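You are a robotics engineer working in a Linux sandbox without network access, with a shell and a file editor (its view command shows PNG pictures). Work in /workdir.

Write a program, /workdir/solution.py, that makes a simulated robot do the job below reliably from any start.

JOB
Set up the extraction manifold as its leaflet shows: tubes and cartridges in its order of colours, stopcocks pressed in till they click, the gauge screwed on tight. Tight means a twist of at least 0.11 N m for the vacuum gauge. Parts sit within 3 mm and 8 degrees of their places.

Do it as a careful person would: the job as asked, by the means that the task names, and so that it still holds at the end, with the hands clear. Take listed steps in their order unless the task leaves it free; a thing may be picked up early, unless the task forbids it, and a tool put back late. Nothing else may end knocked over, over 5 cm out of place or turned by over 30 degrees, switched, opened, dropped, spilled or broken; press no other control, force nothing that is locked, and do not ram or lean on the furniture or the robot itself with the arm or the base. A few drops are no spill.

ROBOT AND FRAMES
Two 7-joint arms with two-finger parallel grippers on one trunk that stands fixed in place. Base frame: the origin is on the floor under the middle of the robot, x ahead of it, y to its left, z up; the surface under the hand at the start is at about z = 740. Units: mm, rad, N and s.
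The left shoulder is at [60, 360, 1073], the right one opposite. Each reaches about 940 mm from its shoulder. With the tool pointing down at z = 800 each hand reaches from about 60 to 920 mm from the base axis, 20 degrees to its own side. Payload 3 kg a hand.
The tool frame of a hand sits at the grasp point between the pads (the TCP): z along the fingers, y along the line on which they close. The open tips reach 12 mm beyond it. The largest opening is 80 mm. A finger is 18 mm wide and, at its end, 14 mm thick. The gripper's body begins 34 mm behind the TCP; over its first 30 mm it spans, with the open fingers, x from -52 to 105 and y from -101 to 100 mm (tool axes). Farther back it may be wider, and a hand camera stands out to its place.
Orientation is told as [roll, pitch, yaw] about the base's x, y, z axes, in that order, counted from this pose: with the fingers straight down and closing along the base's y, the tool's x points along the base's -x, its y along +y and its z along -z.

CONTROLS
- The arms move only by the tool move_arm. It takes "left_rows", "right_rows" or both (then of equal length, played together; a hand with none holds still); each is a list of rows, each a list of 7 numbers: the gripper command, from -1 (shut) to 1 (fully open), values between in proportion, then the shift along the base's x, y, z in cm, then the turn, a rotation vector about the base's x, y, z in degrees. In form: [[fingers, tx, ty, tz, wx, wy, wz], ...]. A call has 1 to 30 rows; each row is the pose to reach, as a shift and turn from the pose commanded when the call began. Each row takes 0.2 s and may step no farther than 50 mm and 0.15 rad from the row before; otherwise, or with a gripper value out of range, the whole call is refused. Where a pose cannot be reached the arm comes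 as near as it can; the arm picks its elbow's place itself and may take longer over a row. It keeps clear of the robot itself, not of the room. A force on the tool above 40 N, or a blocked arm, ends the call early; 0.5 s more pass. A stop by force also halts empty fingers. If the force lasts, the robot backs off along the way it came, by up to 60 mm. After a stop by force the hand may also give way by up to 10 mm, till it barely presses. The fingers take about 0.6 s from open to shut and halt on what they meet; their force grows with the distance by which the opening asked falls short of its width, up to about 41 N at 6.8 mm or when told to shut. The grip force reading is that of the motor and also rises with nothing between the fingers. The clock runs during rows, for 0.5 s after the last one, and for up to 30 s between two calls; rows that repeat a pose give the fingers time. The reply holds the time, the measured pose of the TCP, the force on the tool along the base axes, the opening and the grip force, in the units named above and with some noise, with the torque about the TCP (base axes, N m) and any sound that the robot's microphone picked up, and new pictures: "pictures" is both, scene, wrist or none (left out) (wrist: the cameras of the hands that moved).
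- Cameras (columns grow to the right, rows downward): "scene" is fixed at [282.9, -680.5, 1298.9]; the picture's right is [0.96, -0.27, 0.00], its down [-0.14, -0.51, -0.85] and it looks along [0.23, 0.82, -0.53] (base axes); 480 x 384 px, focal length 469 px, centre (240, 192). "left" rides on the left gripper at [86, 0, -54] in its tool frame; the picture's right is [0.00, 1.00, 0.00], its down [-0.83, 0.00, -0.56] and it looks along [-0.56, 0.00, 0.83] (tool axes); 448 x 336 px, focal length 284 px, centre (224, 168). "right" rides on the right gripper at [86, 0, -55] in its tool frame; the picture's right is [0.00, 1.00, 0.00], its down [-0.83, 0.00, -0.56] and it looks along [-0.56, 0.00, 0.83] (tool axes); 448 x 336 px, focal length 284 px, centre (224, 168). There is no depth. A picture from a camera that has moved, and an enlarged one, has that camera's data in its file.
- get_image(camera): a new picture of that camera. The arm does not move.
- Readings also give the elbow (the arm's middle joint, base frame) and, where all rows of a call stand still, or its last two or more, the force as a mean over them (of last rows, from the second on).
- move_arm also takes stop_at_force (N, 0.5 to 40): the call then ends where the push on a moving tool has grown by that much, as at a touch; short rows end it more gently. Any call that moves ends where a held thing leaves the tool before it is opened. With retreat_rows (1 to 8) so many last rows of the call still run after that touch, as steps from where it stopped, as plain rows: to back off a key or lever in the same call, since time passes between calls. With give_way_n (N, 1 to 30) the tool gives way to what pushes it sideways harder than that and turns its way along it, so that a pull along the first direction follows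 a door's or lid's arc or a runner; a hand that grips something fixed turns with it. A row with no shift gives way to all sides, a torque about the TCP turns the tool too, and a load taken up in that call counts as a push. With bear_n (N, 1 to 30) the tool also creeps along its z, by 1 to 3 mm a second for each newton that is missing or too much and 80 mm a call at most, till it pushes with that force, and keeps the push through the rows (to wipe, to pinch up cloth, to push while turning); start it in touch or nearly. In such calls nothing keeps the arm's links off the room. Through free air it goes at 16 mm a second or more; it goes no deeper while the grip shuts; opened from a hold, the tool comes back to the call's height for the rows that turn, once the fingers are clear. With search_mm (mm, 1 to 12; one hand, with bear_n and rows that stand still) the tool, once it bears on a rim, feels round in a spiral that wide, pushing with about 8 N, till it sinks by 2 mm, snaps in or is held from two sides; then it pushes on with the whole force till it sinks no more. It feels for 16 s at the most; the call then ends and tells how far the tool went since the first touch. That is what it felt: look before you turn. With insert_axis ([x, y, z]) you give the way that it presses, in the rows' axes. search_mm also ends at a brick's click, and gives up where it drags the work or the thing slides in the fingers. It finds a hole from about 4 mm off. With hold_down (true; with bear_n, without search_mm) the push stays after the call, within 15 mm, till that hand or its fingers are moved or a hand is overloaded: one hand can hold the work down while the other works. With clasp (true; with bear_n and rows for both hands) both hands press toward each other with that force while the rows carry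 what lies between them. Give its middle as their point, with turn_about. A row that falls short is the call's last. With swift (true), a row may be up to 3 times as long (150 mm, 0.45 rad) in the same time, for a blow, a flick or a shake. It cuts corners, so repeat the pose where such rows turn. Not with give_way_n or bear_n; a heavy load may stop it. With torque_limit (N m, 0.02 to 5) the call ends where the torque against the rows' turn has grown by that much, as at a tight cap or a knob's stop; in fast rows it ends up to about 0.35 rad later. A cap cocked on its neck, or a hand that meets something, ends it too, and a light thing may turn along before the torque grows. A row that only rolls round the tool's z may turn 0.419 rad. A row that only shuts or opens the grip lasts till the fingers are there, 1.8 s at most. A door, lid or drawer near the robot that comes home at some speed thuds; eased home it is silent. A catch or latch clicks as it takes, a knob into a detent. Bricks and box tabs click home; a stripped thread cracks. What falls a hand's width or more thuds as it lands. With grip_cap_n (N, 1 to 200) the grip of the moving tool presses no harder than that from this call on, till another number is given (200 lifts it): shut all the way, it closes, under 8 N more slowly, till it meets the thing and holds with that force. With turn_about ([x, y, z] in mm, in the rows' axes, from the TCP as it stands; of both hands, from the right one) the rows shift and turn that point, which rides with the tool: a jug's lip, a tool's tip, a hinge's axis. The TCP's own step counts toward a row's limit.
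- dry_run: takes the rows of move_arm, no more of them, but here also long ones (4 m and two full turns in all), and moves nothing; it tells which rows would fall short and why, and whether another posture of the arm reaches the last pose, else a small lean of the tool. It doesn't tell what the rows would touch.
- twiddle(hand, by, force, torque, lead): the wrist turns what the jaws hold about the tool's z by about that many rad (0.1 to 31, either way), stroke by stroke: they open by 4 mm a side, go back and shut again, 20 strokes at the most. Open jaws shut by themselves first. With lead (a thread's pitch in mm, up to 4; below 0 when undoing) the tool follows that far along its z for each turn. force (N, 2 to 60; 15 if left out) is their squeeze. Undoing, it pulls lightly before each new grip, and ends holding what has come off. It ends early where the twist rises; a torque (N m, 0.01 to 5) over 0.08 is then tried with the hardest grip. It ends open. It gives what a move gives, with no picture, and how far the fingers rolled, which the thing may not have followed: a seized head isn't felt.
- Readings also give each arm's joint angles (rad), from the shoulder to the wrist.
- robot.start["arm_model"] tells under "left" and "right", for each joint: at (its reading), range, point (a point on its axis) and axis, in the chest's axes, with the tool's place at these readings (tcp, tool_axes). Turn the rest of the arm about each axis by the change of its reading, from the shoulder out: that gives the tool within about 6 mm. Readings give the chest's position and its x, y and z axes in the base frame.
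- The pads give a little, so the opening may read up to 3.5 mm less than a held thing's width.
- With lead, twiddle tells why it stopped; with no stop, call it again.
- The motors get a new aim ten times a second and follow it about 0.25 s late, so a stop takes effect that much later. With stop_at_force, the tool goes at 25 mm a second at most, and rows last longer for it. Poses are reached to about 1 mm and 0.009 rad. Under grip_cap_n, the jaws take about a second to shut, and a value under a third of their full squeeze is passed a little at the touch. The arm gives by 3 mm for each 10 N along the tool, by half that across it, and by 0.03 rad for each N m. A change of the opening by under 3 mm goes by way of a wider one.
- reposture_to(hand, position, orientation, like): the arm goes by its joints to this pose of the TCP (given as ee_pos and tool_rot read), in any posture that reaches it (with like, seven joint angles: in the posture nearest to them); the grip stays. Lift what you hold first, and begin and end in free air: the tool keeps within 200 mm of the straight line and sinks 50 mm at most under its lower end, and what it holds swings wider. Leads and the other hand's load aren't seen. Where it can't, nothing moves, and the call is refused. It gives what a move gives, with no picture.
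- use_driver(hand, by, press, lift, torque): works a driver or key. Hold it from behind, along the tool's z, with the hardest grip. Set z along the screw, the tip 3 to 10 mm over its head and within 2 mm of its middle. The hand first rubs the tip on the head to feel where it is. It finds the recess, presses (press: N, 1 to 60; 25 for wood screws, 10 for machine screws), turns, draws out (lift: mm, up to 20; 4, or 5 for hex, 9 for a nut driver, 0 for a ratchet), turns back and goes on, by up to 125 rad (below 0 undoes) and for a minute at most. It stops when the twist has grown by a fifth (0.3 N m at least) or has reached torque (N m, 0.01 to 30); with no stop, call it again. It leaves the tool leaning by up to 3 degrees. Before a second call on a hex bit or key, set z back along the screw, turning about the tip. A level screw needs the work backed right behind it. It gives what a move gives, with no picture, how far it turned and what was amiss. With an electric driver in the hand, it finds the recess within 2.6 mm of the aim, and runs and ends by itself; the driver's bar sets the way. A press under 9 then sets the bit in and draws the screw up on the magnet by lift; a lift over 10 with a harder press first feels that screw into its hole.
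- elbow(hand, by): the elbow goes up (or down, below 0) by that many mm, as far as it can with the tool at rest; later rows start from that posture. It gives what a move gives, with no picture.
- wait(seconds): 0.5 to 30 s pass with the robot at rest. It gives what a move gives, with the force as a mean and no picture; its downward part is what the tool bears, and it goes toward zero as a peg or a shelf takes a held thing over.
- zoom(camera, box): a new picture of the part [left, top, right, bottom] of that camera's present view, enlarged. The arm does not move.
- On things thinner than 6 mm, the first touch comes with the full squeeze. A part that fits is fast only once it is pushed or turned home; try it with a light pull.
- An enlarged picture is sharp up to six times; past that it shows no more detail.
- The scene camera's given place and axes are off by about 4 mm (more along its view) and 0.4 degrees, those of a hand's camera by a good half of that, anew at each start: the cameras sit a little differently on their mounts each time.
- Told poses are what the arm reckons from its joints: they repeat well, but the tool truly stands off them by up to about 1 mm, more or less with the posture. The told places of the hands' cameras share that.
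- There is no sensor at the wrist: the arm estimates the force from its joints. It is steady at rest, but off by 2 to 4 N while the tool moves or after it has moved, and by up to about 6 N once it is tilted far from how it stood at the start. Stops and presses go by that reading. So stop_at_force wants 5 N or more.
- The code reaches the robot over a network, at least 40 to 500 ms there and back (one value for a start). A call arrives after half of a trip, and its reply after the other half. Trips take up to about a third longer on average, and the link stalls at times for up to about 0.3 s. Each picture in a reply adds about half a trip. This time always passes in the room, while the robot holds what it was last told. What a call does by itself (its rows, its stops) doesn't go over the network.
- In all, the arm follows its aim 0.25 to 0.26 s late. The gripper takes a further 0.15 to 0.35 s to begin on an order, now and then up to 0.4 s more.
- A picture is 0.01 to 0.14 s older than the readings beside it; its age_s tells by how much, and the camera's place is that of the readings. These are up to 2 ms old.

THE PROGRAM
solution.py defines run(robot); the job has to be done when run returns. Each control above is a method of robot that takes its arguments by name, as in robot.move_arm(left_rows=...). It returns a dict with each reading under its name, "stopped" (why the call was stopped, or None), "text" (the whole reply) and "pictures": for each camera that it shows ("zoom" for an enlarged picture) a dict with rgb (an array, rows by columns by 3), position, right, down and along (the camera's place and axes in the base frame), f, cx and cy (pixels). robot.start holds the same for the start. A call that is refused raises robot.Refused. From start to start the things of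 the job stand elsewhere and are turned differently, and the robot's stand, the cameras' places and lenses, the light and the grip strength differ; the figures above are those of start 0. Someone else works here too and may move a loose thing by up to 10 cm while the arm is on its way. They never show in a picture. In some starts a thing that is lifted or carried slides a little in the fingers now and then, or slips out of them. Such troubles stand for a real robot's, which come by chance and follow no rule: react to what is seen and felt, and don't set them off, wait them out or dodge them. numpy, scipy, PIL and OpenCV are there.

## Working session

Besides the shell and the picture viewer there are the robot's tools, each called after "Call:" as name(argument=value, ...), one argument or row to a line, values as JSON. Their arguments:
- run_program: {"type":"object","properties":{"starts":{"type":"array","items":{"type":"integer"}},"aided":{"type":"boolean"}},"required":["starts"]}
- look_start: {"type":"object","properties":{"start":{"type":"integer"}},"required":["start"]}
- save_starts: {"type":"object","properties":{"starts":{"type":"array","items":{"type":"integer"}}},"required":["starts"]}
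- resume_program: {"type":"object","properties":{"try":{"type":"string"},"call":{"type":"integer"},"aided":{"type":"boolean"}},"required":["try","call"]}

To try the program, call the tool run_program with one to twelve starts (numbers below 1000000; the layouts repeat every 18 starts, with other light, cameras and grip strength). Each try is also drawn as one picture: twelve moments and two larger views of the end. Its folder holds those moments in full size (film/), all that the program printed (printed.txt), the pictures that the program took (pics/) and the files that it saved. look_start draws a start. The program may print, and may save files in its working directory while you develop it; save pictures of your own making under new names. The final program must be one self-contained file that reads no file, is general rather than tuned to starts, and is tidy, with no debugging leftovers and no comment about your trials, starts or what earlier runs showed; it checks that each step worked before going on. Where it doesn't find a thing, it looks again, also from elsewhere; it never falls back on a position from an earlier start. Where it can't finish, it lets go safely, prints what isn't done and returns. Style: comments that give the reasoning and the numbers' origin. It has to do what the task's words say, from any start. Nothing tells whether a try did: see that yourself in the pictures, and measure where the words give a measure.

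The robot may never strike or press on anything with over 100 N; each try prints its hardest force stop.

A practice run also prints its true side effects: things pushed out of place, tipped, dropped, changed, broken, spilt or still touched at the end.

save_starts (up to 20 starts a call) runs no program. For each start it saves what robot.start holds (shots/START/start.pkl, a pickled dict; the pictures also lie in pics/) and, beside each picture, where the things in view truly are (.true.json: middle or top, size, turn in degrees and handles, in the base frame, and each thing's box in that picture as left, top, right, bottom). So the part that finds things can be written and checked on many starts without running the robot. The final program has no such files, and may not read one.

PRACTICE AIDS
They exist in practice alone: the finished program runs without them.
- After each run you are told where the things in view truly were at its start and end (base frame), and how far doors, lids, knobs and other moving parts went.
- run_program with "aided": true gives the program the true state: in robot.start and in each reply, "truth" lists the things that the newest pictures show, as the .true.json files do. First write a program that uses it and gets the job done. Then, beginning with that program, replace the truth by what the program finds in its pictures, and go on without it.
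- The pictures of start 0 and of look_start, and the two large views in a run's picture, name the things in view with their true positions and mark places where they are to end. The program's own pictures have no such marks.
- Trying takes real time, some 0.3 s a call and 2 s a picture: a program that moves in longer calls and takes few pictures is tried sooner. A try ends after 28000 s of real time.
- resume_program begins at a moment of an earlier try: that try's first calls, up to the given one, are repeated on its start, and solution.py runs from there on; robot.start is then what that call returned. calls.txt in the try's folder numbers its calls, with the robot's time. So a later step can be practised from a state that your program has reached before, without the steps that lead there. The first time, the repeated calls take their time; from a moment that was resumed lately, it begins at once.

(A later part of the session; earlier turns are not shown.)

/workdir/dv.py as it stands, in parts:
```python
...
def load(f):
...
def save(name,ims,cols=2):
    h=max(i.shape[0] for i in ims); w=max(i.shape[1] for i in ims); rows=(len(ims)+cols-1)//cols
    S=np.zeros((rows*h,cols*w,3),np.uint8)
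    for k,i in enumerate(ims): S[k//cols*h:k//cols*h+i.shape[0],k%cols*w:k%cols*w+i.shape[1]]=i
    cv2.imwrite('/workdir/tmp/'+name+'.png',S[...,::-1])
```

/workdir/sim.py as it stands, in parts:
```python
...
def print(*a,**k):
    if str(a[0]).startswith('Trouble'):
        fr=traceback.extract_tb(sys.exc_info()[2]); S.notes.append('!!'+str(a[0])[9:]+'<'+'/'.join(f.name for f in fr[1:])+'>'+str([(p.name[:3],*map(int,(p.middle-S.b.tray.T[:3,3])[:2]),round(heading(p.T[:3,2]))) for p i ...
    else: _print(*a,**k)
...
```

Call:
run_program(
  starts=[139,147,127,131,134,135,138,143,96,97,100,105],
  aided=false,
)

```text
start 139: the program ran to its end; ended at 1512 s after 571 calls; force stops 1, the hardest at 40 N; side effects: none; picture: runs/041_start139/film.png
truly, at the start (base frame, mm): tube carrier middle [629.0, 349.0, 802.0], turned 81.0 degrees; manifold lid middle [735.0, 338.0, 767.0], turned -90.0 degrees; collection tube middle [760.0, -174.0, 796.0], turned -90.0 degrees; extraction cartridge middle [593.0, -273.0, 753.0], turned -173.0 degrees; collection tube middle [760.0, -90.0, 796.0], turned -90.0 degrees; extraction cartridge middle [513.0, -161.0, 756.0], turned -91.0 degrees; collection tube middle [760.0, -216.0, 796.0], turned -90.0 degrees; extraction cartridge middle [518.0, -39.0, 757.0], turned 115.0 degrees; collection tube middle [760.0, -132.0, 796.0], turned -90.0 degrees; extraction cartridge middle [521.0, 11.0, 756.0], turned -57.0 degrees; stopcock middle [655.0, -283.0, 746.0], turned -148.0 degrees; stopcock middle [795.0, -13.0, 752.0], turned -78.0 degrees; stopcock middle [554.0, 112.0, 752.0], turned 100.0 degrees; stopcock middle [497.0, -104.0, 756.0], turned 111.0 degrees; vacuum gauge middle [516.0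, -234.0, 762.0], turned -167.0 degrees; manifold tank middle [700.0, 79.0, 812.0], turned -90.0 degrees
truly, at the end (base frame, mm): tube carrier middle [702.0, 111.0, 813.0], turned -90.0 degrees; manifold lid middle [701.0, 110.0, 893.0], turned -90.0 degrees; collection tube middle [702.0, 181.0, 811.0], turned -95.0 degrees; extraction cartridge middle [701.0, 178.0, 944.0], turned 69.0 degrees; collection tube middle [702.0, 140.0, 811.0], turned -90.0 degrees; extraction cartridge middle [701.0, 138.0, 944.0], turned -39.0 degrees; collection tube middle [702.0, 82.0, 811.0], turned -88.0 degrees; extraction cartridge middle [701.0, 81.0, 944.0], turned -148.0 degrees; collection tube middle [702.0, 42.0, 811.0], turned -89.0 degrees; extraction cartridge middle [702.0, 41.0, 944.0], turned 161.0 degrees; stopcock middle [697.0, 41.0, 899.0], turned -90.0 degrees; stopcock middle [696.0, 139.0, 899.0], turned -90.0 degrees; stopcock middle [697.0, 81.0, 899.0], turned -89.0 degrees; stopcock middle [696.0, 179.0, 899.0], turned -89.0 degrees; vacuum gauge middle [702.0, -34.0, 834.0], turned 119.0 degrees; manifold tank middle [701.0, 80.0, 812.0], turned -90.0 degrees
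Trouble: the fingers missed the carrier.
Trouble: the tank did not follow the hand.
The manifold is set up.

start 147: the program ran to its end; ended at 1652 s after 606 calls; force stops 0; side effects: none; picture: runs/041_start147/film.png
truly, at the start (base frame, mm): tube carrier middle [345.0, 243.0, 802.0], turned 83.0 degrees; manifold lid middle [510.0, 297.0, 767.0], turned 165.0 degrees; collection tube middle [560.0, -224.0, 796.0], turned -90.0 degrees; extraction cartridge middle [515.0, -135.0, 755.0], turned -22.0 degrees; collection tube middle [560.0, -140.0, 796.0], turned -90.0 degrees; extraction cartridge middle [354.0, -328.0, 749.0], turned 83.0 degrees; collection tube middle [560.0, -266.0, 796.0], turned -90.0 degrees; extraction cartridge middle [247.0, -316.0, 747.0], turned -140.0 degrees; collection tube middle [560.0, -182.0, 796.0], turned -90.0 degrees; extraction cartridge middle [624.0, -355.0, 749.0], turned -176.0 degrees; stopcock middle [281.0, -29.0, 746.0], turned 155.0 degrees; stopcock middle [628.0, -286.0, 746.0], turned 6.0 degrees; stopcock middle [410.0, -322.0, 746.0], turned -3.0 degrees; stopcock middle [407.0, -270.0, 752.0], turned -15.0 degrees; vacuum gauge middle [356.0, 29.0, 762.0], turned 38.0 degrees; manifold tank middle [500.0, 29.0, 812.0], turned -90.0 degrees
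truly, at the end (base frame, mm): tube carrier middle [499.0, 57.0, 813.0], turned 90.0 degrees; manifold lid middle [500.0, 58.0, 893.0], turned -90.0 degrees; collection tube middle [500.0, 126.0, 811.0], turned -93.0 degrees; extraction cartridge middle [501.0, 127.0, 944.0], turned 158.0 degrees; collection tube middle [499.0, 86.0, 811.0], turned -90.0 degrees; extraction cartridge middle [501.0, 87.0, 944.0], turned 66.0 degrees; collection tube middle [499.0, 28.0, 811.0], turned -87.0 degrees; extraction cartridge middle [501.0, 29.0, 944.0], turned -111.0 degrees; collection tube middle [499.0, -12.0, 811.0], turned -87.0 degrees; extraction cartridge middle [500.0, -11.0, 944.0], turned -115.0 degrees; stopcock middle [496.0, 127.0, 899.0], turned -90.0 degrees; stopcock middle [495.0, -11.0, 899.0], turned -91.0 degrees; stopcock middle [495.0, 29.0, 899.0], turned -91.0 degrees; stopcock middle [496.0, 87.0, 899.0], turned -91.0 degrees; vacuum gauge middle [498.0, -85.0, 834.0], turned -51.0 degrees; manifold tank middle [499.0, 29.0, 812.0], turned -90.0 degrees
Trouble: the red cartridge slipped out of the fingers.
Trouble: the stopcock is off its place.
The manifold is set up.

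start 127: the program ran to its end; ended at 1609 s after 598 calls; force stops 0; side effects: none; picture: runs/041_start127/film.png
truly, at the start (base frame, mm): tube carrier middle [444.0, 354.0, 802.0], turned -131.0 degrees; manifold lid middle [585.0, 338.0, 767.0], turned -90.0 degrees; collection tube middle [610.0, -174.0, 796.0], turned -90.0 degrees; extraction cartridge middle [447.0, 200.0, 755.0], turned -80.0 degrees; collection tube middle [610.0, -90.0, 796.0], turned -90.0 degrees; extraction cartridge middle [470.0, -81.0, 755.0], turned 0.0 degrees; collection tube middle [610.0, -216.0, 796.0], turned -90.0 degrees; extraction cartridge middle [382.0, -171.0, 755.0], turned -155.0 degrees; collection tube middle [610.0, -132.0, 796.0], turned -90.0 degrees; extraction cartridge middle [499.0, -244.0, 757.0], turned 58.0 degrees; stopcock middle [330.0, 78.0, 746.0], turned -37.0 degrees; stopcock middle [705.0, -148.0, 746.0], turned -133.0 degrees; stopcock middle [332.0, -143.0, 746.0], turned -134.0 degrees; stopcock middle [415.0, 118.0, 752.0], turned 41.0 degrees; vacuum gauge middle [462.0, 26.0, 762.0], turned 132.0 degrees; manifold tank middle [550.0, 79.0, 812.0], turned -90.0 degrees
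truly, at the end (base frame, mm): tube carrier middle [551.0, 109.0, 813.0], turned 90.0 degrees; manifold lid middle [551.0, 109.0, 893.0], turned -90.0 degrees; collection tube middle [551.0, 178.0, 811.0], turned -90.0 degrees; extraction cartridge middle [552.0, 178.0, 944.0], turned -86.0 degrees; collection tube middle [551.0, 138.0, 811.0], turned -91.0 degrees; extraction cartridge middle [552.0, 138.0, 944.0], turned 173.0 degrees; collection tube middle [550.0, 80.0, 811.0], turned -89.0 degrees; extraction cartridge middle [552.0, 80.0, 944.0], turned 66.0 degrees; collection tube middle [550.0, 40.0, 811.0], turned -90.0 degrees; extraction cartridge middle [552.0, 40.0, 944.0], turned -112.0 degrees; stopcock middle [546.0, 40.0, 899.0], turned -90.0 degrees; stopcock middle [546.0, 80.0, 899.0], turned -90.0 degrees; stopcock middle [546.0, 138.0, 899.0], turned -90.0 degrees; stopcock middle [546.0, 178.0, 899.0], turned -90.0 degrees; vacuum gauge middle [550.0, -35.0, 834.0], turned -124.0 degrees; manifold tank middle [550.0, 79.0, 812.0], turned -90.0 degrees
Trouble: the fingers missed the gauge.
The manifold is set up.

start 131: the program ran to its end; ended at 1730 s after 660 calls; force stops 0; side effects: none; picture: runs/041_start131/film.png
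truly, at the start (base frame, mm): tube carrier middle [410.0, 388.0, 802.0], turned -90.0 degrees; manifold lid middle [535.0, 388.0, 767.0], turned -90.0 degrees; collection tube middle [560.0, -124.0, 796.0], turned -90.0 degrees; extraction cartridge middle [322.0, -226.0, 753.0], turned -174.0 degrees; collection tube middle [560.0, -40.0, 796.0], turned -90.0 degrees; extraction cartridge middle [599.0, -222.0, 749.0], turned 105.0 degrees; collection tube middle [560.0, -166.0, 796.0], turned -90.0 degrees; extraction cartridge middle [342.0, 241.0, 755.0], turned 35.0 degrees; collection tube middle [560.0, -82.0, 796.0], turned -90.0 degrees; extraction cartridge middle [368.0, 7.0, 755.0], turned 81.0 degrees; stopcock middle [524.0, -21.0, 752.0], turned 12.0 degrees; stopcock middle [403.0, -238.0, 746.0], turned -18.0 degrees; stopcock middle [401.0, 160.0, 752.0], turned 5.0 degrees; stopcock middle [322.0, -105.0, 752.0], turned 158.0 degrees; vacuum gauge middle [310.0, 106.0, 762.0], turned -122.0 degrees; manifold tank middle [500.0, 129.0, 812.0], turned -90.0 degrees
truly, at the end (base frame, mm): tube carrier middle [501.0, 158.0, 813.0], turned 91.0 degrees; manifold lid middle [501.0, 156.0, 893.0], turned -89.0 degrees; collection tube middle [501.0, 228.0, 811.0], turned -91.0 degrees; extraction cartridge middle [499.0, 225.0, 944.0], turned -79.0 degrees; extraction cartridge middle [500.0, 185.0, 944.0], turned 120.0 degrees; extraction cartridge middle [501.0, 127.0, 944.0], turned -112.0 degrees; extraction cartridge middle [502.0, 88.0, 944.0], turned -162.0 degrees; stopcock middle [496.0, 127.0, 899.0], turned -89.0 degrees; stopcock middle [495.0, 225.0, 899.0], turned -89.0 degrees; stopcock middle [495.0, 185.0, 899.0], turned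 -88.0 degrees; stopcock middle [497.0, 87.0, 899.0], turned -90.0 degrees; vacuum gauge middle [502.0, 14.0, 834.0], turned 150.0 degrees; manifold tank middle [500.0, 128.0, 812.0], turned -89.0 degrees; manifold kit tray middle [455.0, 146.0, 758.0], turned -90.0 degrees
The manifold is set up.

start 134: the program ran to its end; ended at 1994 s after 665 calls; force stops 0; side effects: none; picture: runs/041_start134/film.png
truly, at the start (base frame, mm): tube carrier middle [526.0, 298.0, 802.0], turned 112.0 degrees; manifold lid middle [685.0, 288.0, 767.0], turned -90.0 degrees; collection tube middle [710.0, -224.0, 796.0], turned -90.0 degrees; extraction cartridge middle [580.0, -113.0, 755.0], turned 164.0 degrees; collection tube middle [710.0, -140.0, 796.0], turned -90.0 degrees; extraction cartridge middle [575.0, -25.0, 755.0], turned -49.0 degrees; collection tube middle [710.0, -266.0, 796.0], turned -90.0 degrees; extraction cartridge middle [738.0, 98.0, 756.0], turned 108.0 degrees; collection tube middle [710.0, -182.0, 796.0], turned -90.0 degrees; extraction cartridge middle [781.0, -187.0, 755.0], turned 63.0 degrees; stopcock middle [735.0, -54.0, 752.0], turned 174.0 degrees; stopcock middle [742.0, -208.0, 752.0], turned -69.0 degrees; stopcock middle [532.0, 16.0, 752.0], turned -41.0 degrees; stopcock middle [783.0, -223.0, 746.0], turned -164.0 degrees; vacuum gauge middle [540.0, 80.0, 762.0], turned -116.0 degrees; manifold tank middle [650.0, 29.0, 812.0], turned -90.0 degrees
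truly, at the end (base frame, mm): tube carrier middle [648.0, 50.0, 813.0], turned 91.0 degrees; manifold lid middle [648.0, 49.0, 893.0], turned -88.0 degrees; collection tube middle [647.0, 120.0, 811.0], turned -77.0 degrees; extraction cartridge middle [646.0, 118.0, 944.0], turned -6.0 degrees; collection tube middle [647.0, 79.0, 811.0], turned -89.0 degrees; extraction cartridge middle [648.0, 78.0, 944.0], turned -51.0 degrees; collection tube middle [649.0, 21.0, 811.0], turned -87.0 degrees; extraction cartridge middle [649.0, 20.0, 944.0], turned 158.0 degrees; collection tube middle [650.0, -19.0, 811.0], turned -88.0 degrees; extraction cartridge middle [650.0, -20.0, 944.0], turned 157.0 degrees; stopcock middle [641.0, 118.0, 899.0], turned -88.0 degrees; stopcock middle [644.0, 20.0, 899.0], turned -89.0 degrees; stopcock middle [642.0, 78.0, 899.0], turned -89.0 degrees; stopcock middle [645.0, -20.0, 899.0], turned -89.0 degrees; vacuum gauge middle [653.0, -95.0, 834.0], turned -50.0 degrees; manifold tank middle [649.0, 19.0, 812.0], turned -88.0 degrees
Trouble: the stopcock slipped out of the fingers.
The manifold is set up.

start 135: the program ran to its end; ended at 1738 s after 624 calls; force stops 0; side effects: none; picture: runs/041_start135/film.png
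truly, at the start (base frame, mm): tube carrier middle [399.0, 253.0, 802.0], turned -54.0 degrees; manifold lid middle [535.0, 238.0, 767.0], turned -90.0 degrees; collection tube middle [560.0, -274.0, 796.0], turned -90.0 degrees; extraction cartridge middle [316.0, -154.0, 757.0], turned 65.0 degrees; collection tube middle [560.0, -190.0, 796.0], turned -90.0 degrees; extraction cartridge middle [314.0, -41.0, 755.0], turned 16.0 degrees; collection tube middle [560.0, -316.0, 796.0], turned -90.0 degrees; extraction cartridge middle [371.0, -59.0, 755.0], turned 130.0 degrees; collection tube middle [560.0, -232.0, 796.0], turned -90.0 degrees; extraction cartridge middle [415.0, -6.0, 755.0], turned 100.0 degrees; stopcock middle [446.0, -400.0, 746.0], turned 115.0 degrees; stopcock middle [427.0, -110.0, 752.0], turned -92.0 degrees; stopcock middle [527.0, -247.0, 752.0], turned -20.0 degrees; stopcock middle [335.0, -364.0, 746.0], turned -76.0 degrees; vacuum gauge middle [410.0, 53.0, 762.0], turned 68.0 degrees; extraction manifold leaflet middle [759.0, 11.0, 873.0], turned -84.0 degrees
truly, at the end (base frame, mm): tube carrier middle [501.0, 9.0, 813.0], turned -91.0 degrees; manifold lid middle [502.0, 7.0, 893.0], turned -90.0 degrees; collection tube middle [502.0, 79.0, 811.0], turned -88.0 degrees; extraction cartridge middle [503.0, 77.0, 944.0], turned -81.0 degrees; collection tube middle [502.0, 39.0, 811.0], turned -89.0 degrees; extraction cartridge middle [503.0, 36.0, 944.0], turned -13.0 degrees; collection tube middle [500.0, -20.0, 811.0], turned 88.0 degrees; extraction cartridge middle [502.0, -22.0, 944.0], turned -9.0 degrees; collection tube middle [500.0, -60.0, 811.0], turned -87.0 degrees; extraction cartridge middle [502.0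, -62.0, 944.0], turned 172.0 degrees; stopcock middle [497.0, -22.0, 899.0], turned -90.0 degrees; stopcock middle [498.0, 76.0, 899.0], turned -91.0 degrees; stopcock middle [498.0, 36.0, 899.0], turned -90.0 degrees; stopcock middle [497.0, -62.0, 899.0], turned -91.0 degrees; vacuum gauge middle [501.0, -136.0, 834.0], turned -126.0 degrees; manifold tank middle [502.0, -22.0, 812.0], turned -90.0 degrees
The manifold is set up.

start 138: the program ran to its end; ended at 1666 s after 570 calls; force stops 0; side effects: none; picture: runs/041_start138/film.png
truly, at the start (base frame, mm): tube carrier middle [510.0, 238.0, 802.0], turned -90.0 degrees; manifold lid middle [635.0, 238.0, 767.0], turned -90.0 degrees; collection tube middle [660.0, -274.0, 796.0], turned -90.0 degrees; extraction cartridge middle [610.0, -147.0, 755.0], turned 116.0 degrees; collection tube middle [660.0, -189.0, 796.0], turned -92.0 degrees; extraction cartridge middle [454.0, -397.0, 749.0], turned -75.0 degrees; collection tube middle [660.0, -316.0, 796.0], turned -90.0 degrees; extraction cartridge middle [364.0, -101.0, 749.0], turned -112.0 degrees; collection tube middle [660.0, -232.0, 796.0], turned -90.0 degrees; extraction cartridge middle [555.0, -455.0, 749.0], turned 14.0 degrees; stopcock middle [681.0, -68.0, 752.0], turned -111.0 degrees; stopcock middle [510.0, -372.0, 746.0], turned 79.0 degrees; stopcock middle [377.0, -328.0, 746.0], turned 3.0 degrees; stopcock middle [420.0, -127.0, 752.0], turned 59.0 degrees; vacuum gauge middle [429.0, 170.0, 762.0], turned 127.0 degrees; manifold tank middle [600.0, -21.0, 812.0], turned -90.0 degrees
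truly, at the end (base frame, mm): tube carrier middle [599.0, 9.0, 813.0], turned -90.0 degrees; manifold lid middle [601.0, 9.0, 893.0], turned -90.0 degrees; collection tube middle [600.0, 79.0, 811.0], turned -91.0 degrees; extraction cartridge middle [601.0, 78.0, 944.0], turned 9.0 degrees; collection tube middle [599.0, 39.0, 811.0], turned -93.0 degrees; extraction cartridge middle [601.0, 37.0, 944.0], turned 97.0 degrees; collection tube middle [599.0, -20.0, 811.0], turned 88.0 degrees; extraction cartridge middle [600.0, -21.0, 944.0], turned -112.0 degrees; collection tube middle [598.0, -60.0, 811.0], turned -90.0 degrees; extraction cartridge middle [600.0, -60.0, 944.0], turned 177.0 degrees; stopcock middle [596.0, 38.0, 899.0], turned -90.0 degrees; stopcock middle [595.0, -60.0, 899.0], turned -90.0 degrees; stopcock middle [596.0, 78.0, 899.0], turned -90.0 degrees; stopcock middle [595.0, -20.0, 899.0], turned -90.0 degrees; vacuum gauge middle [599.0, -134.0, 834.0], turned 37.0 degrees; manifold tank middle [600.0, -20.0, 812.0], turned -90.0 degrees
The manifold is set up.

start 143: the program ran to its end; ended at 5423 s after 1419 calls; force stops 0; side effects: none; picture: runs/041_start143/film.png
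truly, at the start (base frame, mm): tube carrier middle [396.0, 219.0, 802.0], turned 102.0 degrees; manifold lid middle [535.0, 238.0, 767.0], turned -90.0 degrees; collection tube middle [560.0, -274.0, 796.0], turned -90.0 degrees; extraction cartridge middle [397.0, -105.0, 755.0], turned -88.0 degrees; collection tube middle [560.0, -190.0, 796.0], turned -90.0 degrees; extraction cartridge middle [491.0, -439.0, 749.0], turned -41.0 degrees; collection tube middle [560.0, -316.0, 796.0], turned -90.0 degrees; extraction cartridge middle [573.0, 12.0, 755.0], turned -151.0 degrees; collection tube middle [560.0, -232.0, 796.0], turned -90.0 degrees; extraction cartridge middle [307.0, -166.0, 757.0], turned -81.0 degrees; stopcock middle [322.0, -389.0, 746.0], turned 174.0 degrees; stopcock middle [447.0, -459.0, 746.0], turned 109.0 degrees; stopcock middle [357.0, -8.0, 752.0], turned 15.0 degrees; stopcock middle [276.0, -315.0, 746.0], turned -40.0 degrees; vacuum gauge middle [408.0, 33.0, 762.0], turned 98.0 degrees; extraction manifold leaflet middle [745.0, -88.0, 873.0], turned -87.0 degrees
truly, at the end (base frame, mm): tube carrier middle [501.0, 10.0, 813.0], turned 89.0 degrees; manifold lid middle [502.0, 8.0, 893.0], turned -90.0 degrees; extraction cartridge middle [397.0, -104.0, 755.0], turned -88.0 degrees; collection tube middle [502.0, 39.0, 811.0], turned -90.0 degrees; extraction cartridge middle [555.0, -451.0, 749.0], turned -9.0 degrees; collection tube middle [501.0, -19.0, 811.0], turned 90.0 degrees; extraction cartridge middle [520.0, 455.0, 749.0], turned -175.0 degrees; collection tube middle [500.0, -59.0, 811.0], turned -89.0 degrees; extraction cartridge middle [307.0, -171.0, 756.0], turned -83.0 degrees; stopcock middle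 [497.0, 37.0, 899.0], turned -90.0 degrees; stopcock middle [551.0, -496.0, 752.0], turned -90.0 degrees; stopcock middle [497.0, -21.0, 899.0], turned -90.0 degrees; stopcock middle [497.0, 77.0, 899.0], turned -90.0 degrees; vacuum gauge middle [408.0, 31.0, 762.0], turned 98.0 degrees; manifold tank middle [501.0, -21.0, 812.0], turned -90.0 degrees; manifold kit tray middle [455.0, -2.0, 758.0], turned -90.0 degrees
Trouble: no hand has room to take the green cartridge.
Trouble: no hand has room to take the green cartridge.
Trouble: the stopcock did not stay where it was laid.
Trouble: no loose stopcock is to be seen.
Trouble: no loose stopcock is to be seen.
Trouble: no loose stopcock is to be seen.
Trouble: the stopcock is not where it should be.
Trouble: no loose stopcock is to be seen.
Trouble: no loose stopcock is to be seen.
Trouble: the stopcock is not where it should be.
Trouble: no loose stopcock is to be seen.
Stopping: it went wrong 8 times over.
Not done: stopcock, red cartridge, yellow cartridge, green cartridge, blue cartridge, gauge, tightening the gauge.

start 96: the program ran to its end; ended at 1816 s after 620 calls; force stops 0; side effects: none; picture: runs/041_start96/film.png
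truly, at the start (base frame, mm): tube carrier middle [510.0, 338.0, 802.0], turned -90.0 degrees; manifold lid middle [635.0, 338.0, 767.0], turned -90.0 degrees; collection tube middle [660.0, -174.0, 796.0], turned -90.0 degrees; extraction cartridge middle [454.0, -51.0, 755.0], turned 1.0 degrees; collection tube middle [660.0, -90.0, 796.0], turned -90.0 degrees; extraction cartridge middle [509.0, -157.0, 755.0], turned 21.0 degrees; collection tube middle [660.0, -216.0, 796.0], turned -90.0 degrees; extraction cartridge middle [477.0, 204.0, 755.0], turned -143.0 degrees; collection tube middle [660.0, -132.0, 796.0], turned -90.0 degrees; extraction cartridge middle [450.0, 111.0, 755.0], turned 29.0 degrees; stopcock middle [557.0, -268.0, 746.0], turned 81.0 degrees; stopcock middle [606.0, -102.0, 752.0], turned 9.0 degrees; stopcock middle [681.0, 57.0, 752.0], turned 91.0 degrees; stopcock middle [695.0, -196.0, 752.0], turned 172.0 degrees; vacuum gauge middle [440.0, 260.0, 762.0], turned -9.0 degrees; manifold tank middle [600.0, 79.0, 812.0], turned -90.0 degrees
truly, at the end (base frame, mm): tube carrier middle [601.0, 107.0, 813.0], turned 90.0 degrees; manifold lid middle [601.0, 109.0, 893.0], turned -90.0 degrees; collection tube middle [601.0, 177.0, 811.0], turned -91.0 degrees; extraction cartridge middle [602.0, 178.0, 944.0], turned -48.0 degrees; collection tube middle [601.0, 137.0, 811.0], turned -91.0 degrees; extraction cartridge middle [602.0, 138.0, 944.0], turned -67.0 degrees; collection tube middle [601.0, 78.0, 811.0], turned -89.0 degrees; extraction cartridge middle [601.0, 80.0, 944.0], turned -126.0 degrees; collection tube middle [600.0, 38.0, 811.0], turned -87.0 degrees; extraction cartridge middle [601.0, 40.0, 944.0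], turned -160.0 degrees; stopcock middle [596.0, 40.0, 899.0], turned -91.0 degrees; stopcock middle [596.0, 80.0, 899.0], turned -90.0 degrees; stopcock middle [596.0, 138.0, 899.0], turned -90.0 degrees; stopcock middle [597.0, 178.0, 899.0], turned -90.0 degrees; vacuum gauge middle [599.0, -34.0, 834.0], turned 67.0 degrees; manifold tank middle [600.0, 80.0, 812.0], turned -90.0 degrees
The manifold is set up.

start 97: the program ran to its end; ended at 1768 s after 645 calls; force stops 1, the hardest at 40 N; side effects: none; picture: runs/041_start97/film.png
truly, at the start (base frame, mm): tube carrier middle [510.0, 388.0, 802.0], turned -90.0 degrees; manifold lid middle [635.0, 388.0, 767.0], turned -90.0 degrees; collection tube middle [660.0, -124.0, 796.0], turned -90.0 degrees; extraction cartridge middle [736.0, -188.0, 755.0], turned 64.0 degrees; collection tube middle [660.0, -40.0, 796.0], turned -90.0 degrees; extraction cartridge middle [452.0, 34.0, 755.0], turned 26.0 degrees; collection tube middle [660.0, -166.0, 796.0], turned -90.0 degrees; extraction cartridge middle [542.0, -188.0, 757.0], turned -97.0 degrees; collection tube middle [660.0, -82.0, 796.0], turned -90.0 degrees; extraction cartridge middle [518.0, -20.0, 755.0], turned -12.0 degrees; stopcock middle [701.0, -141.0, 753.0], turned 2.0 degrees; stopcock middle [404.0, 15.0, 754.0], turned -116.0 degrees; stopcock middle [411.0, -128.0, 752.0], turned -172.0 degrees; stopcock middle [760.0, -146.0, 746.0], turned -126.0 degrees; vacuum gauge middle [426.0, 347.0, 762.0], turned 51.0 degrees; manifold tank middle [600.0, 129.0, 812.0], turned -90.0 degrees
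truly, at the end (base frame, mm): tube carrier middle [600.0, 157.0, 813.0], turned -89.0 degrees; manifold lid middle [601.0, 157.0, 893.0], turned -90.0 degrees; collection tube middle [600.0, 226.0, 811.0], turned -91.0 degrees; extraction cartridge middle [602.0, 226.0, 944.0], turned -81.0 degrees; extraction cartridge middle [602.0, 186.0, 944.0], turned -66.0 degrees; extraction cartridge middle [602.0, 128.0, 944.0], turned -51.0 degrees; extraction cartridge middle [601.0, 88.0, 944.0], turned -174.0 degrees; stopcock middle [596.0, 88.0, 899.0], turned -90.0 degrees; stopcock middle [596.0, 226.0, 899.0], turned -90.0 degrees; stopcock middle [596.0, 186.0, 899.0], turned -91.0 degrees; vacuum gauge middle [600.0, 15.0, 834.0], turned -39.0 degrees; manifold tank middle [600.0, 129.0, 812.0], turned -90.0 degrees; manifold kit tray middle [555.0, 150.0, 758.0], turned -90.0 degrees
Trouble: the fingers missed the carrier.
Trouble: the stopcock is not where it should be.
Trouble: the fingers missed the stopcock.
The manifold is set up.

start 100: the program ran to its end; ended at 1461 s after 570 calls; force stops 0; side effects: none; picture: runs/041_start100/film.png
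truly, at the start (base frame, mm): tube carrier middle [560.0, 338.0, 802.0], turned -90.0 degrees; manifold lid middle [685.0, 338.0, 767.0], turned -90.0 degrees; collection tube middle [710.0, -174.0, 796.0], turned -90.0 degrees; extraction cartridge middle [460.0, -237.0, 757.0], turned -178.0 degrees; collection tube middle [710.0, -90.0, 796.0], turned -90.0 degrees; extraction cartridge middle [735.0, 98.0, 757.0], turned -107.0 degrees; collection tube middle [710.0, -216.0, 796.0], turned -90.0 degrees; extraction cartridge middle [726.0, -304.0, 749.0], turned 123.0 degrees; collection tube middle [710.0, -132.0, 796.0], turned -90.0 degrees; extraction cartridge middle [424.0, -94.0, 753.0], turned 97.0 degrees; stopcock middle [461.0, -49.0, 753.0], turned 175.0 degrees; stopcock middle [572.0, 193.0, 752.0], turned 100.0 degrees; stopcock middle [468.0, -5.0, 752.0], turned -23.0 degrees; stopcock middle [727.0, -264.0, 746.0], turned -26.0 degrees; vacuum gauge middle [432.0, 52.0, 756.0], turned 165.0 degrees; manifold tank middle [650.0, 79.0, 812.0], turned -90.0 degrees
truly, at the end (base frame, mm): tube carrier middle [650.0, 106.0, 813.0], turned 91.0 degrees; manifold lid middle [649.0, 108.0, 893.0], turned -89.0 degrees; collection tube middle [649.0, 176.0, 811.0], turned -89.0 degrees; extraction cartridge middle [648.0, 177.0, 944.0], turned 86.0 degrees; collection tube middle [650.0, 135.0, 811.0], turned -90.0 degrees; extraction cartridge middle [649.0, 136.0, 944.0], turned -49.0 degrees; collection tube middle [650.0, 77.0, 811.0], turned -92.0 degrees; extraction cartridge middle [650.0, 79.0, 944.0], turned -163.0 degrees; collection tube middle [651.0, 37.0, 811.0], turned -89.0 degrees; extraction cartridge middle [650.0, 39.0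, 944.0], turned 163.0 degrees; stopcock middle [645.0, 78.0, 899.0], turned -89.0 degrees; stopcock middle [645.0, 39.0, 899.0], turned -90.0 degrees; stopcock middle [644.0, 136.0, 899.0], turned -89.0 degrees; stopcock middle [643.0, 176.0, 899.0], turned -88.0 degrees; vacuum gauge middle [651.0, -36.0, 834.0], turned 168.0 degrees; manifold tank middle [649.0, 78.0, 812.0], turned -89.0 degrees
The manifold is set up.

start 105: the program ran to its end; ended at 1352 s after 525 calls; force stops 0; side effects: none; picture: runs/041_start105/film.png
truly, at the start (base frame, mm): tube carrier middle [386.0, 449.0, 802.0], turned -45.0 degrees; manifold lid middle [535.0, 438.0, 767.0], turned -90.0 degrees; collection tube middle [560.0, -74.0, 796.0], turned -90.0 degrees; extraction cartridge middle [624.0, -206.0, 749.0], turned 52.0 degrees; collection tube middle [560.0, 10.0, 796.0], turned -90.0 degrees; extraction cartridge middle [464.0, -236.0, 749.0], turned -158.0 degrees; collection tube middle [560.0, -116.0, 796.0], turned -90.0 degrees; extraction cartridge middle [279.0, 33.0, 755.0], turned -65.0 degrees; collection tube middle [560.0, -32.0, 796.0], turned -90.0 degrees; extraction cartridge middle [348.0, -227.0, 749.0], turned -109.0 degrees; stopcock middle [363.0, 52.0, 752.0], turned 36.0 degrees; stopcock middle [321.0, 190.0, 752.0], turned -91.0 degrees; stopcock middle [572.0, -209.0, 746.0], turned 6.0 degrees; stopcock middle [599.0, -98.0, 752.0], turned -89.0 degrees; vacuum gauge middle [335.0, 316.0, 762.0], turned 13.0 degrees; manifold tank middle [500.0, 179.0, 812.0], turned -90.0 degrees
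truly, at the end (base frame, mm): tube carrier middle [500.0, 208.0, 813.0], turned -90.0 degrees; manifold lid middle [501.0, 207.0, 893.0], turned -90.0 degrees; collection tube middle [501.0, 277.0, 811.0], turned -90.0 degrees; extraction cartridge middle [502.0, 276.0, 944.0], turned -81.0 degrees; collection tube middle [501.0, 237.0, 811.0], turned -90.0 degrees; extraction cartridge middle [502.0, 236.0, 944.0], turned -137.0 degrees; extraction cartridge middle [501.0, 178.0, 944.0], turned -90.0 degrees; extraction cartridge middle [501.0, 138.0, 944.0], turned -136.0 degrees; stopcock middle [496.0, 178.0, 899.0], turned -90.0 degrees; stopcock middle [496.0, 138.0, 899.0], turned -89.0 degrees; stopcock middle [496.0, 236.0, 899.0], turned -90.0 degrees; stopcock middle [497.0, 276.0, 899.0], turned -90.0 degrees; vacuum gauge middle [500.0, 65.0, 834.0], turned -75.0 degrees; manifold tank middle [500.0, 179.0, 812.0], turned -90.0 degrees; manifold kit tray middle [455.0, 200.0, 758.0], turned -90.0 degrees
The manifold is set up.
```

```bash
cd /workdir && ls runs/041_start143 runs/041_start143/film; ls runs/041_start143/pics | wc -l; wc -l runs/041_start143/calls.txt; head -5 runs/041_start143/calls.txt; ls -la --time-style=full-iso runs/041_start*/film.png
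```

```text
runs/041_start143:
calls.txt
film
film.png
pics
printed.txt
solution.py

runs/041_start143/film:
00_0s.png
01_111s.png
02_234s.png
03_491s.png
04_993s.png
05_1371s.png
06_1702s.png
07_2358s.png
08_3230s.png
09_3978s.png
10_4658s.png
11_5423s.png
1116
1419 runs/041_start143/calls.txt
1 2.7 s move_arm
2 3.2 s get_image
3 6.4 s move_arm
4 6.9 s get_image
5 32.0 s move_arm
-rw-r--r-- 1 agent agent 1311852 1970-01-01 00:00:00.000000000 +0000 runs/041_start100/film.png
-rw-r--r-- 1 agent agent 1324286 1970-01-01 00:00:00.000000000 +0000 runs/041_start105/film.png
-rw-r--r-- 1 agent agent 1353121 1970-01-01 00:00:00.000000000 +0000 runs/041_start127/film.png
-rw-r--r-- 1 agent agent 1254955 1970-01-01 00:00:00.000000000 +0000 runs/041_start131/film.png
-rw-r--r-- 1 agent agent 1450901 1970-01-01 00:00:00.000000000 +0000 runs/041_start134/film.png
-rw-r--r-- 1 agent agent 1426221 1970-01-01 00:00:00.000000000 +0000 runs/041_start135/film.png
-rw-r--r-- 1 agent agent 1346740 1970-01-01 00:00:00.000000000 +0000 runs/041_start138/film.png
-rw-r--r-- 1 agent agent 1399202 1970-01-01 00:00:00.000000000 +0000 runs/041_start139/film.png
-rw-r--r-- 1 agent agent 1412481 1970-01-01 00:00:00.000000000 +0000 runs/041_start143/film.png
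-rw-r--r-- 1 agent agent 1409384 1970-01-01 00:00:00.000000000 +0000 runs/041_start147/film.png
-rw-r--r-- 1 agent agent 1414089 1970-01-01 00:00:00.000000000 +0000 runs/041_start96/film.png
-rw-r--r-- 1 agent agent 1324687 1970-01-01 00:00:00.000000000 +0000 runs/041_start97/film.png
```

View /workdir/runs/041_start143/film.png

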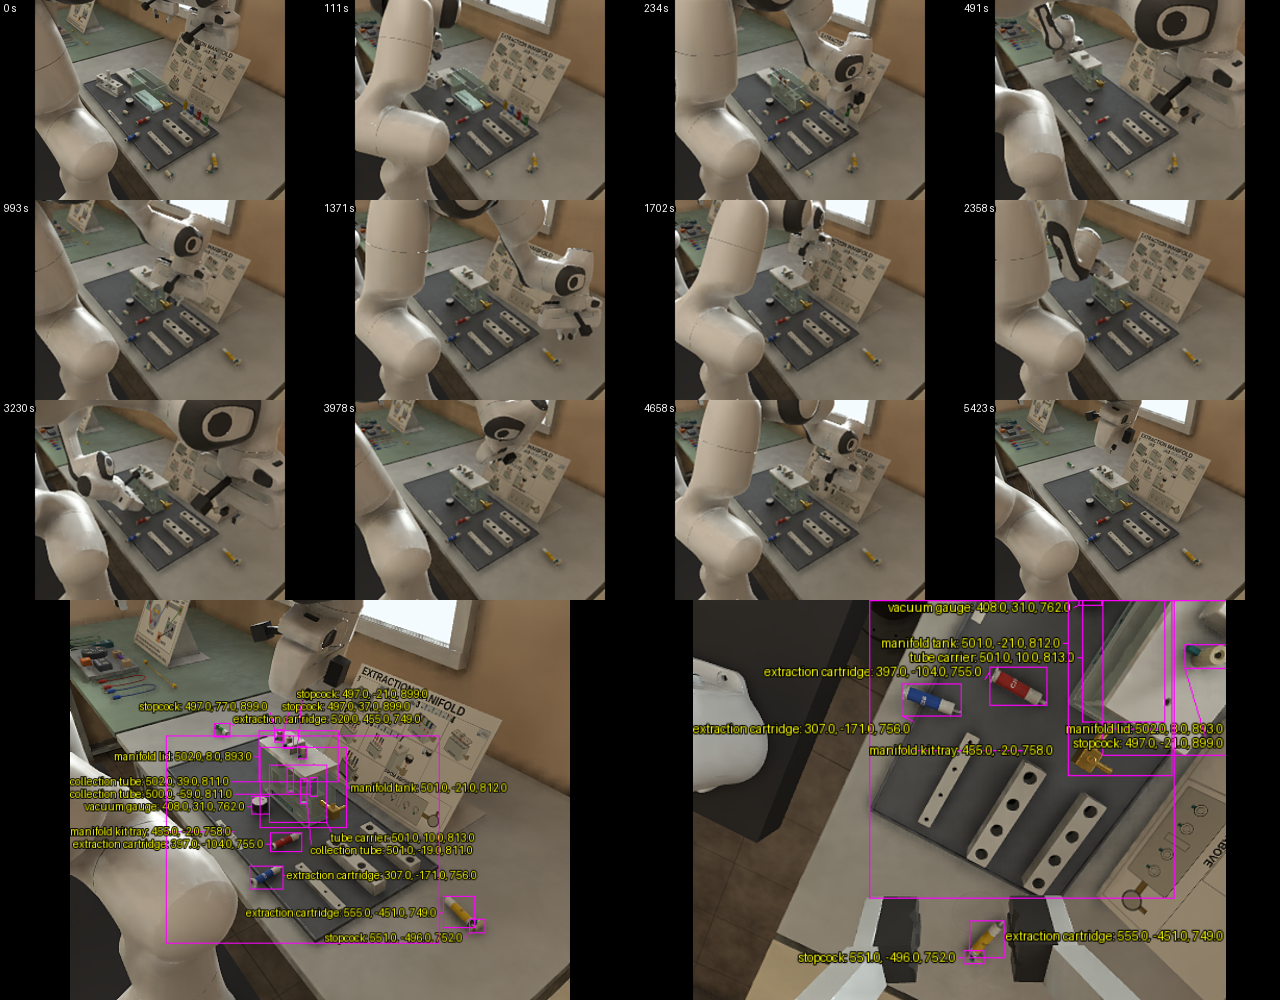

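```bash
cd /workdir && cat runs/041_start143/printed.txt | head -20; ls runs/041_start143/pics | head -20; python3 - <<'E'
import json,glob,numpy as np
fs=sorted(glob.glob('runs/041_start143/pics/*.json'))
print(len(fs)); print(open(fs[50]).read()[:800])
E
awk '$2>1150 && $2<1750' runs/041_start143/calls.txt | awk '{printf "%s:%s:%s ", $1,$2,$4}'
```

```text
Trouble: no hand has room to take the green cartridge.
Trouble: no hand has room to take the green cartridge.
Trouble: the stopcock did not stay where it was laid.
Trouble: no loose stopcock is to be seen.
Trouble: no loose stopcock is to be seen.
Trouble: no loose stopcock is to be seen.
Trouble: the stopcock is not where it should be.
Trouble: no loose stopcock is to be seen.
Trouble: no loose stopcock is to be seen.
Trouble: the stopcock is not where it should be.
Trouble: no loose stopcock is to be seen.
Stopping: it went wrong 8 times over.
Not done: stopcock, red cartridge, yellow cartridge, green cartridge, blue cartridge, gauge, tightening the gauge.
000_left.json
000_left.png
000_right.json
000_right.png
000_scene.json
000_scene.png
002_left.json
002_left.png
005_right.json
005_right.png
009_right.json
009_right.png
010_zoom.json
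010_zoom.png
015_right.json
015_right.png
017_right.json
017_right.png
019_zoom.json
019_zoom.png
558
{"position": [500.4, -49.0, 978.5], "right": [-0.9999, -0.008, -0.0072], "down": [-0.0107, 0.8286, 0.5596], "along": [0.0014, 0.5597, -0.8287], "f": 740.2, "cx": 212.3, "cy": 222.4, "age_s": 0.041}
336:1156.7:move_arm 337:1157.2:zoom 338:1164.0:move_arm 339:1165.1:move_arm 340:1165.8:zoom 341:1183.8:move_arm 342:1184.4:zoom 343:1189.2:move_arm 344:1189.8:zoom 345:1225.3:move_arm 346:1231.4:move_arm 347:1233.8:move_arm 348:1234.3:zoom 349:1242.7:move_arm 350:1244.2:move_arm 351:1246.5:move_arm 352:1248.8:move_arm 353:1252.0:move_arm 354:1260.9:move_arm 355:1263.6:move_arm 356:1265.8:move_arm 357:1267.7:move_arm 358:1269.6:move_arm 359:1274.6:move_arm 360:1275.2:zoom 361:1280.7:move_arm 362:1281.2:zoom 363:1285.8:move_arm 364:1287.2:move_arm 365:1289.7:move_arm 366:1291.6:move_arm 367:1294.7:move_arm 368:1295.2:zoom 369:1301.5:move_arm 370:1302.8:move_arm 371:1303.4:zoom 372:1305.3:move_arm 373:1307.3:move_arm 374:1309.1:move_arm 375:1310.9:move_arm 376:1312.1:move_arm 377:1319.7:move_arm 378:1320.2:zoom 379:1324.2:move_arm 380:1325.7:move_arm 381:1328.0:move_arm 382:1330.0:move_arm 383:1331.5:move_arm 384:1334.5:move_arm 385:1335.1:zoom 386:1337.7:move_arm 387:1338.2:zoom 388:1340.2:move_arm 389:1343.5:move_arm 390:1345.9:move_arm 391:1347.8:move_arm 392:1349.0:move_arm 393:1349.6:zoom 394:1355.4:move_arm 395:1359.8:move_arm 396:1360.4:get_image 397:1365.2:move_arm 398:1365.7:get_image 399:1370.9:move_arm 400:1371.4:zoom 401:1376.0:move_arm 402:1376.6:zoom 403:1394.5:move_arm 404:1395.1:zoom 405:1399.0:move_arm 406:1399.8:zoom 407:1414.1:move_arm 408:1414.7:zoom 409:1418.7:move_arm 410:1419.2:zoom 411:1434.5:move_arm 412:1435.1:get_image 413:1436.3:zoom 414:1443.2:move_arm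 415:1443.7:get_image 416:1445.1:zoom 417:1447.0:zoom 418:1449.4:zoom 419:1456.3:move_arm 420:1456.8:get_image 421:1462.9:move_arm 422:1463.4:get_image 423:1464.6:zoom 424:1469.7:move_arm 425:1470.2:get_image 426:1471.4:zoom 427:1480.3:move_arm 428:1482.2:elbow 429:1486.5:move_arm 430:1487.0:get_image 431:1495.2:move_arm 432:1499.0:move_arm 433:1499.6:get_image 434:1500.7:zoom 435:1507.8:move_arm 436:1508.3:get_image 437:1510.2:zoom 438:1517.0:move_arm 439:1517.6:get_image 440:1521.8:move_arm 441:1522.3:get_image 442:1526.1:move_arm 443:1526.7:zoom 444:1531.1:move_arm 445:1531.6:zoom 446:1549.5:move_arm 447:1550.1:zoom 448:1556.8:move_arm 449:1558.1:move_arm 450:1558.6:zoom 451:1577.0:move_arm 452:1577.5:zoom 453:1582.3:move_arm 454:1582.9:zoom 455:1601.5:move_arm 456:1602.0:zoom 457:1606.3:move_arm 458:1606.8:zoom 459:1625.5:move_arm 460:1626.1:get_image 461:1630.9:move_arm 462:1631.4:get_image 463:1638.2:move_arm 464:1643.9:move_arm 465:1645.2:move_arm 466:1645.7:zoom 467:1649.6:move_arm 468:1650.1:zoom 469:1668.0:move_arm 470:1673.6:move_arm 471:1676.2:move_arm 472:1676.8:zoom 473:1681.9:move_arm 474:1682.4:zoom 475:1702.3:move_arm 476:1705.0:move_arm 477:1705.5:zoom 478:1712.1:move_arm 479:1714.8:move_arm 480:1715.3:zoom 481:1732.2:move_arm 482:1732.7:zoom 483:1737.8:move_arm 484:1738.4:zoom 
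```

```bash
cd /workdir && python3 - <<'E'
from PIL import Image, ImageDraw
import glob,os
names=[]
for n in (337,340,342,344,348,360,362,393,396,398,400,402,412,413,415,416):
    f=glob.glob(f'runs/041_start143/pics/{n:03d}_*.png')
    names+=f[:1]
W,H=400,300
im=Image.new('RGB',(4*W,4*H))
for k,f in enumerate(names):
    t=Image.open(f).convert('RGB').resize((W,H)); ImageDraw.Draw(t).text((4,4),os.path.basename(f),fill=(255,255,0))
    im.paste(t,(k%4*W,k//4*H))
im.save('tmp/m143.png')
E
```

```text
(no output)
```

View /workdir/tmp/m143.png

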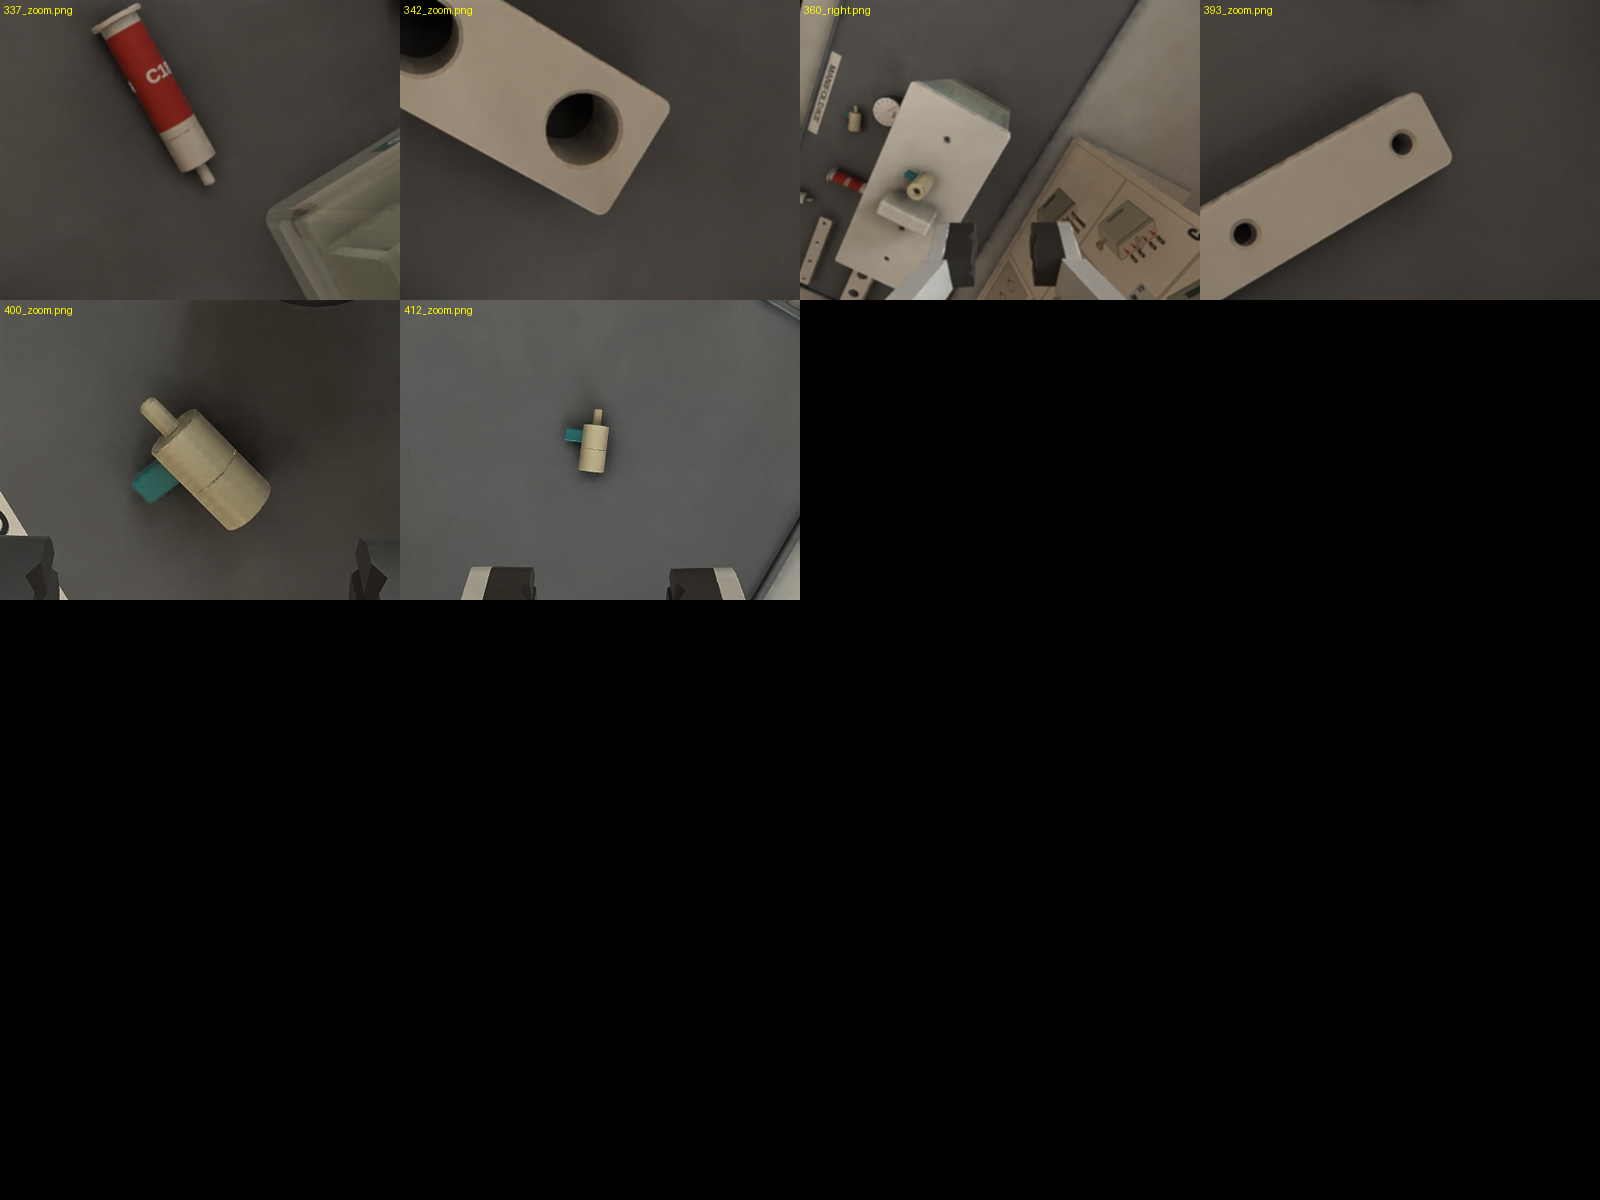

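```bash
cd /workdir && python3 - <<'E'
from PIL import Image, ImageDraw
import glob,os,json,numpy as np
names=[]
for f in sorted(glob.glob('runs/041_start143/pics/*.json'),key=lambda s:int(os.path.basename(s).split('_')[0])):
    d=json.load(open(f))
    if 'scene' in f: continue
    for P in ((551,-496,752),(555,-451,749),(447,-459,746)):
        q=np.array(P)-d['position']; z=q@d['along']
        u,v=d['cx']+d['f']*(q@d['right'])/z, d['cy']+d['f']*(q@d['down'])/z
        if z>0 and 0<u<448 and 0<v<336 and z/d['f']<0.9:
            names.append((f[:-5]+'.png',z/d['f'])); break
print(len(names),[os.path.basename(n) for n,_ in names])
W,H=336,252
im=Image.new('RGB',(5*W,5*H))
for k,(f,s) in enumerate(names[:25]):
    t=Image.open(f).convert('RGB').resize((W,H)); ImageDraw.Draw(t).text((4,4),os.path.basename(f),fill=(255,255,0))
    im.paste(t,(k%5*W,k//5*H))
im.save('tmp/m143.png')
E
```

```text
52 ['020_zoom.png', '024_zoom.png', '114_zoom.png', '265_zoom.png', '277_zoom.png', '285_zoom.png', '287_zoom.png', '305_zoom.png', '308_zoom.png', '314_zoom.png', '328_zoom.png', '454_zoom.png', '456_zoom.png', '467_zoom.png', '471_zoom.png', '478_zoom.png', '489_zoom.png', '660_zoom.png', '662_zoom.png', '670_zoom.png', '673_zoom.png', '678_zoom.png', '687_zoom.png', '769_zoom.png', '771_zoom.png', '779_zoom.png', '782_zoom.png', '787_zoom.png', '796_zoom.png', '873_zoom.png', '875_zoom.png', '882_zoom.png', '885_zoom.png', '890_zoom.png', '900_zoom.png', '977_zoom.png', '979_zoom.png', '986_zoom.png', '989_zoom.png', '995_zoom.png', '1005_zoom.png', '1113_zoom.png', '1118_zoom.png', '1127_zoom.png', '1226_zoom.png', '1233_zoom.png', '1243_zoom.png', '1336_zoom.png', '1341_zoom.png', '1351_zoom.png', '1415_zoom.png', '1424_zoom.png']
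```

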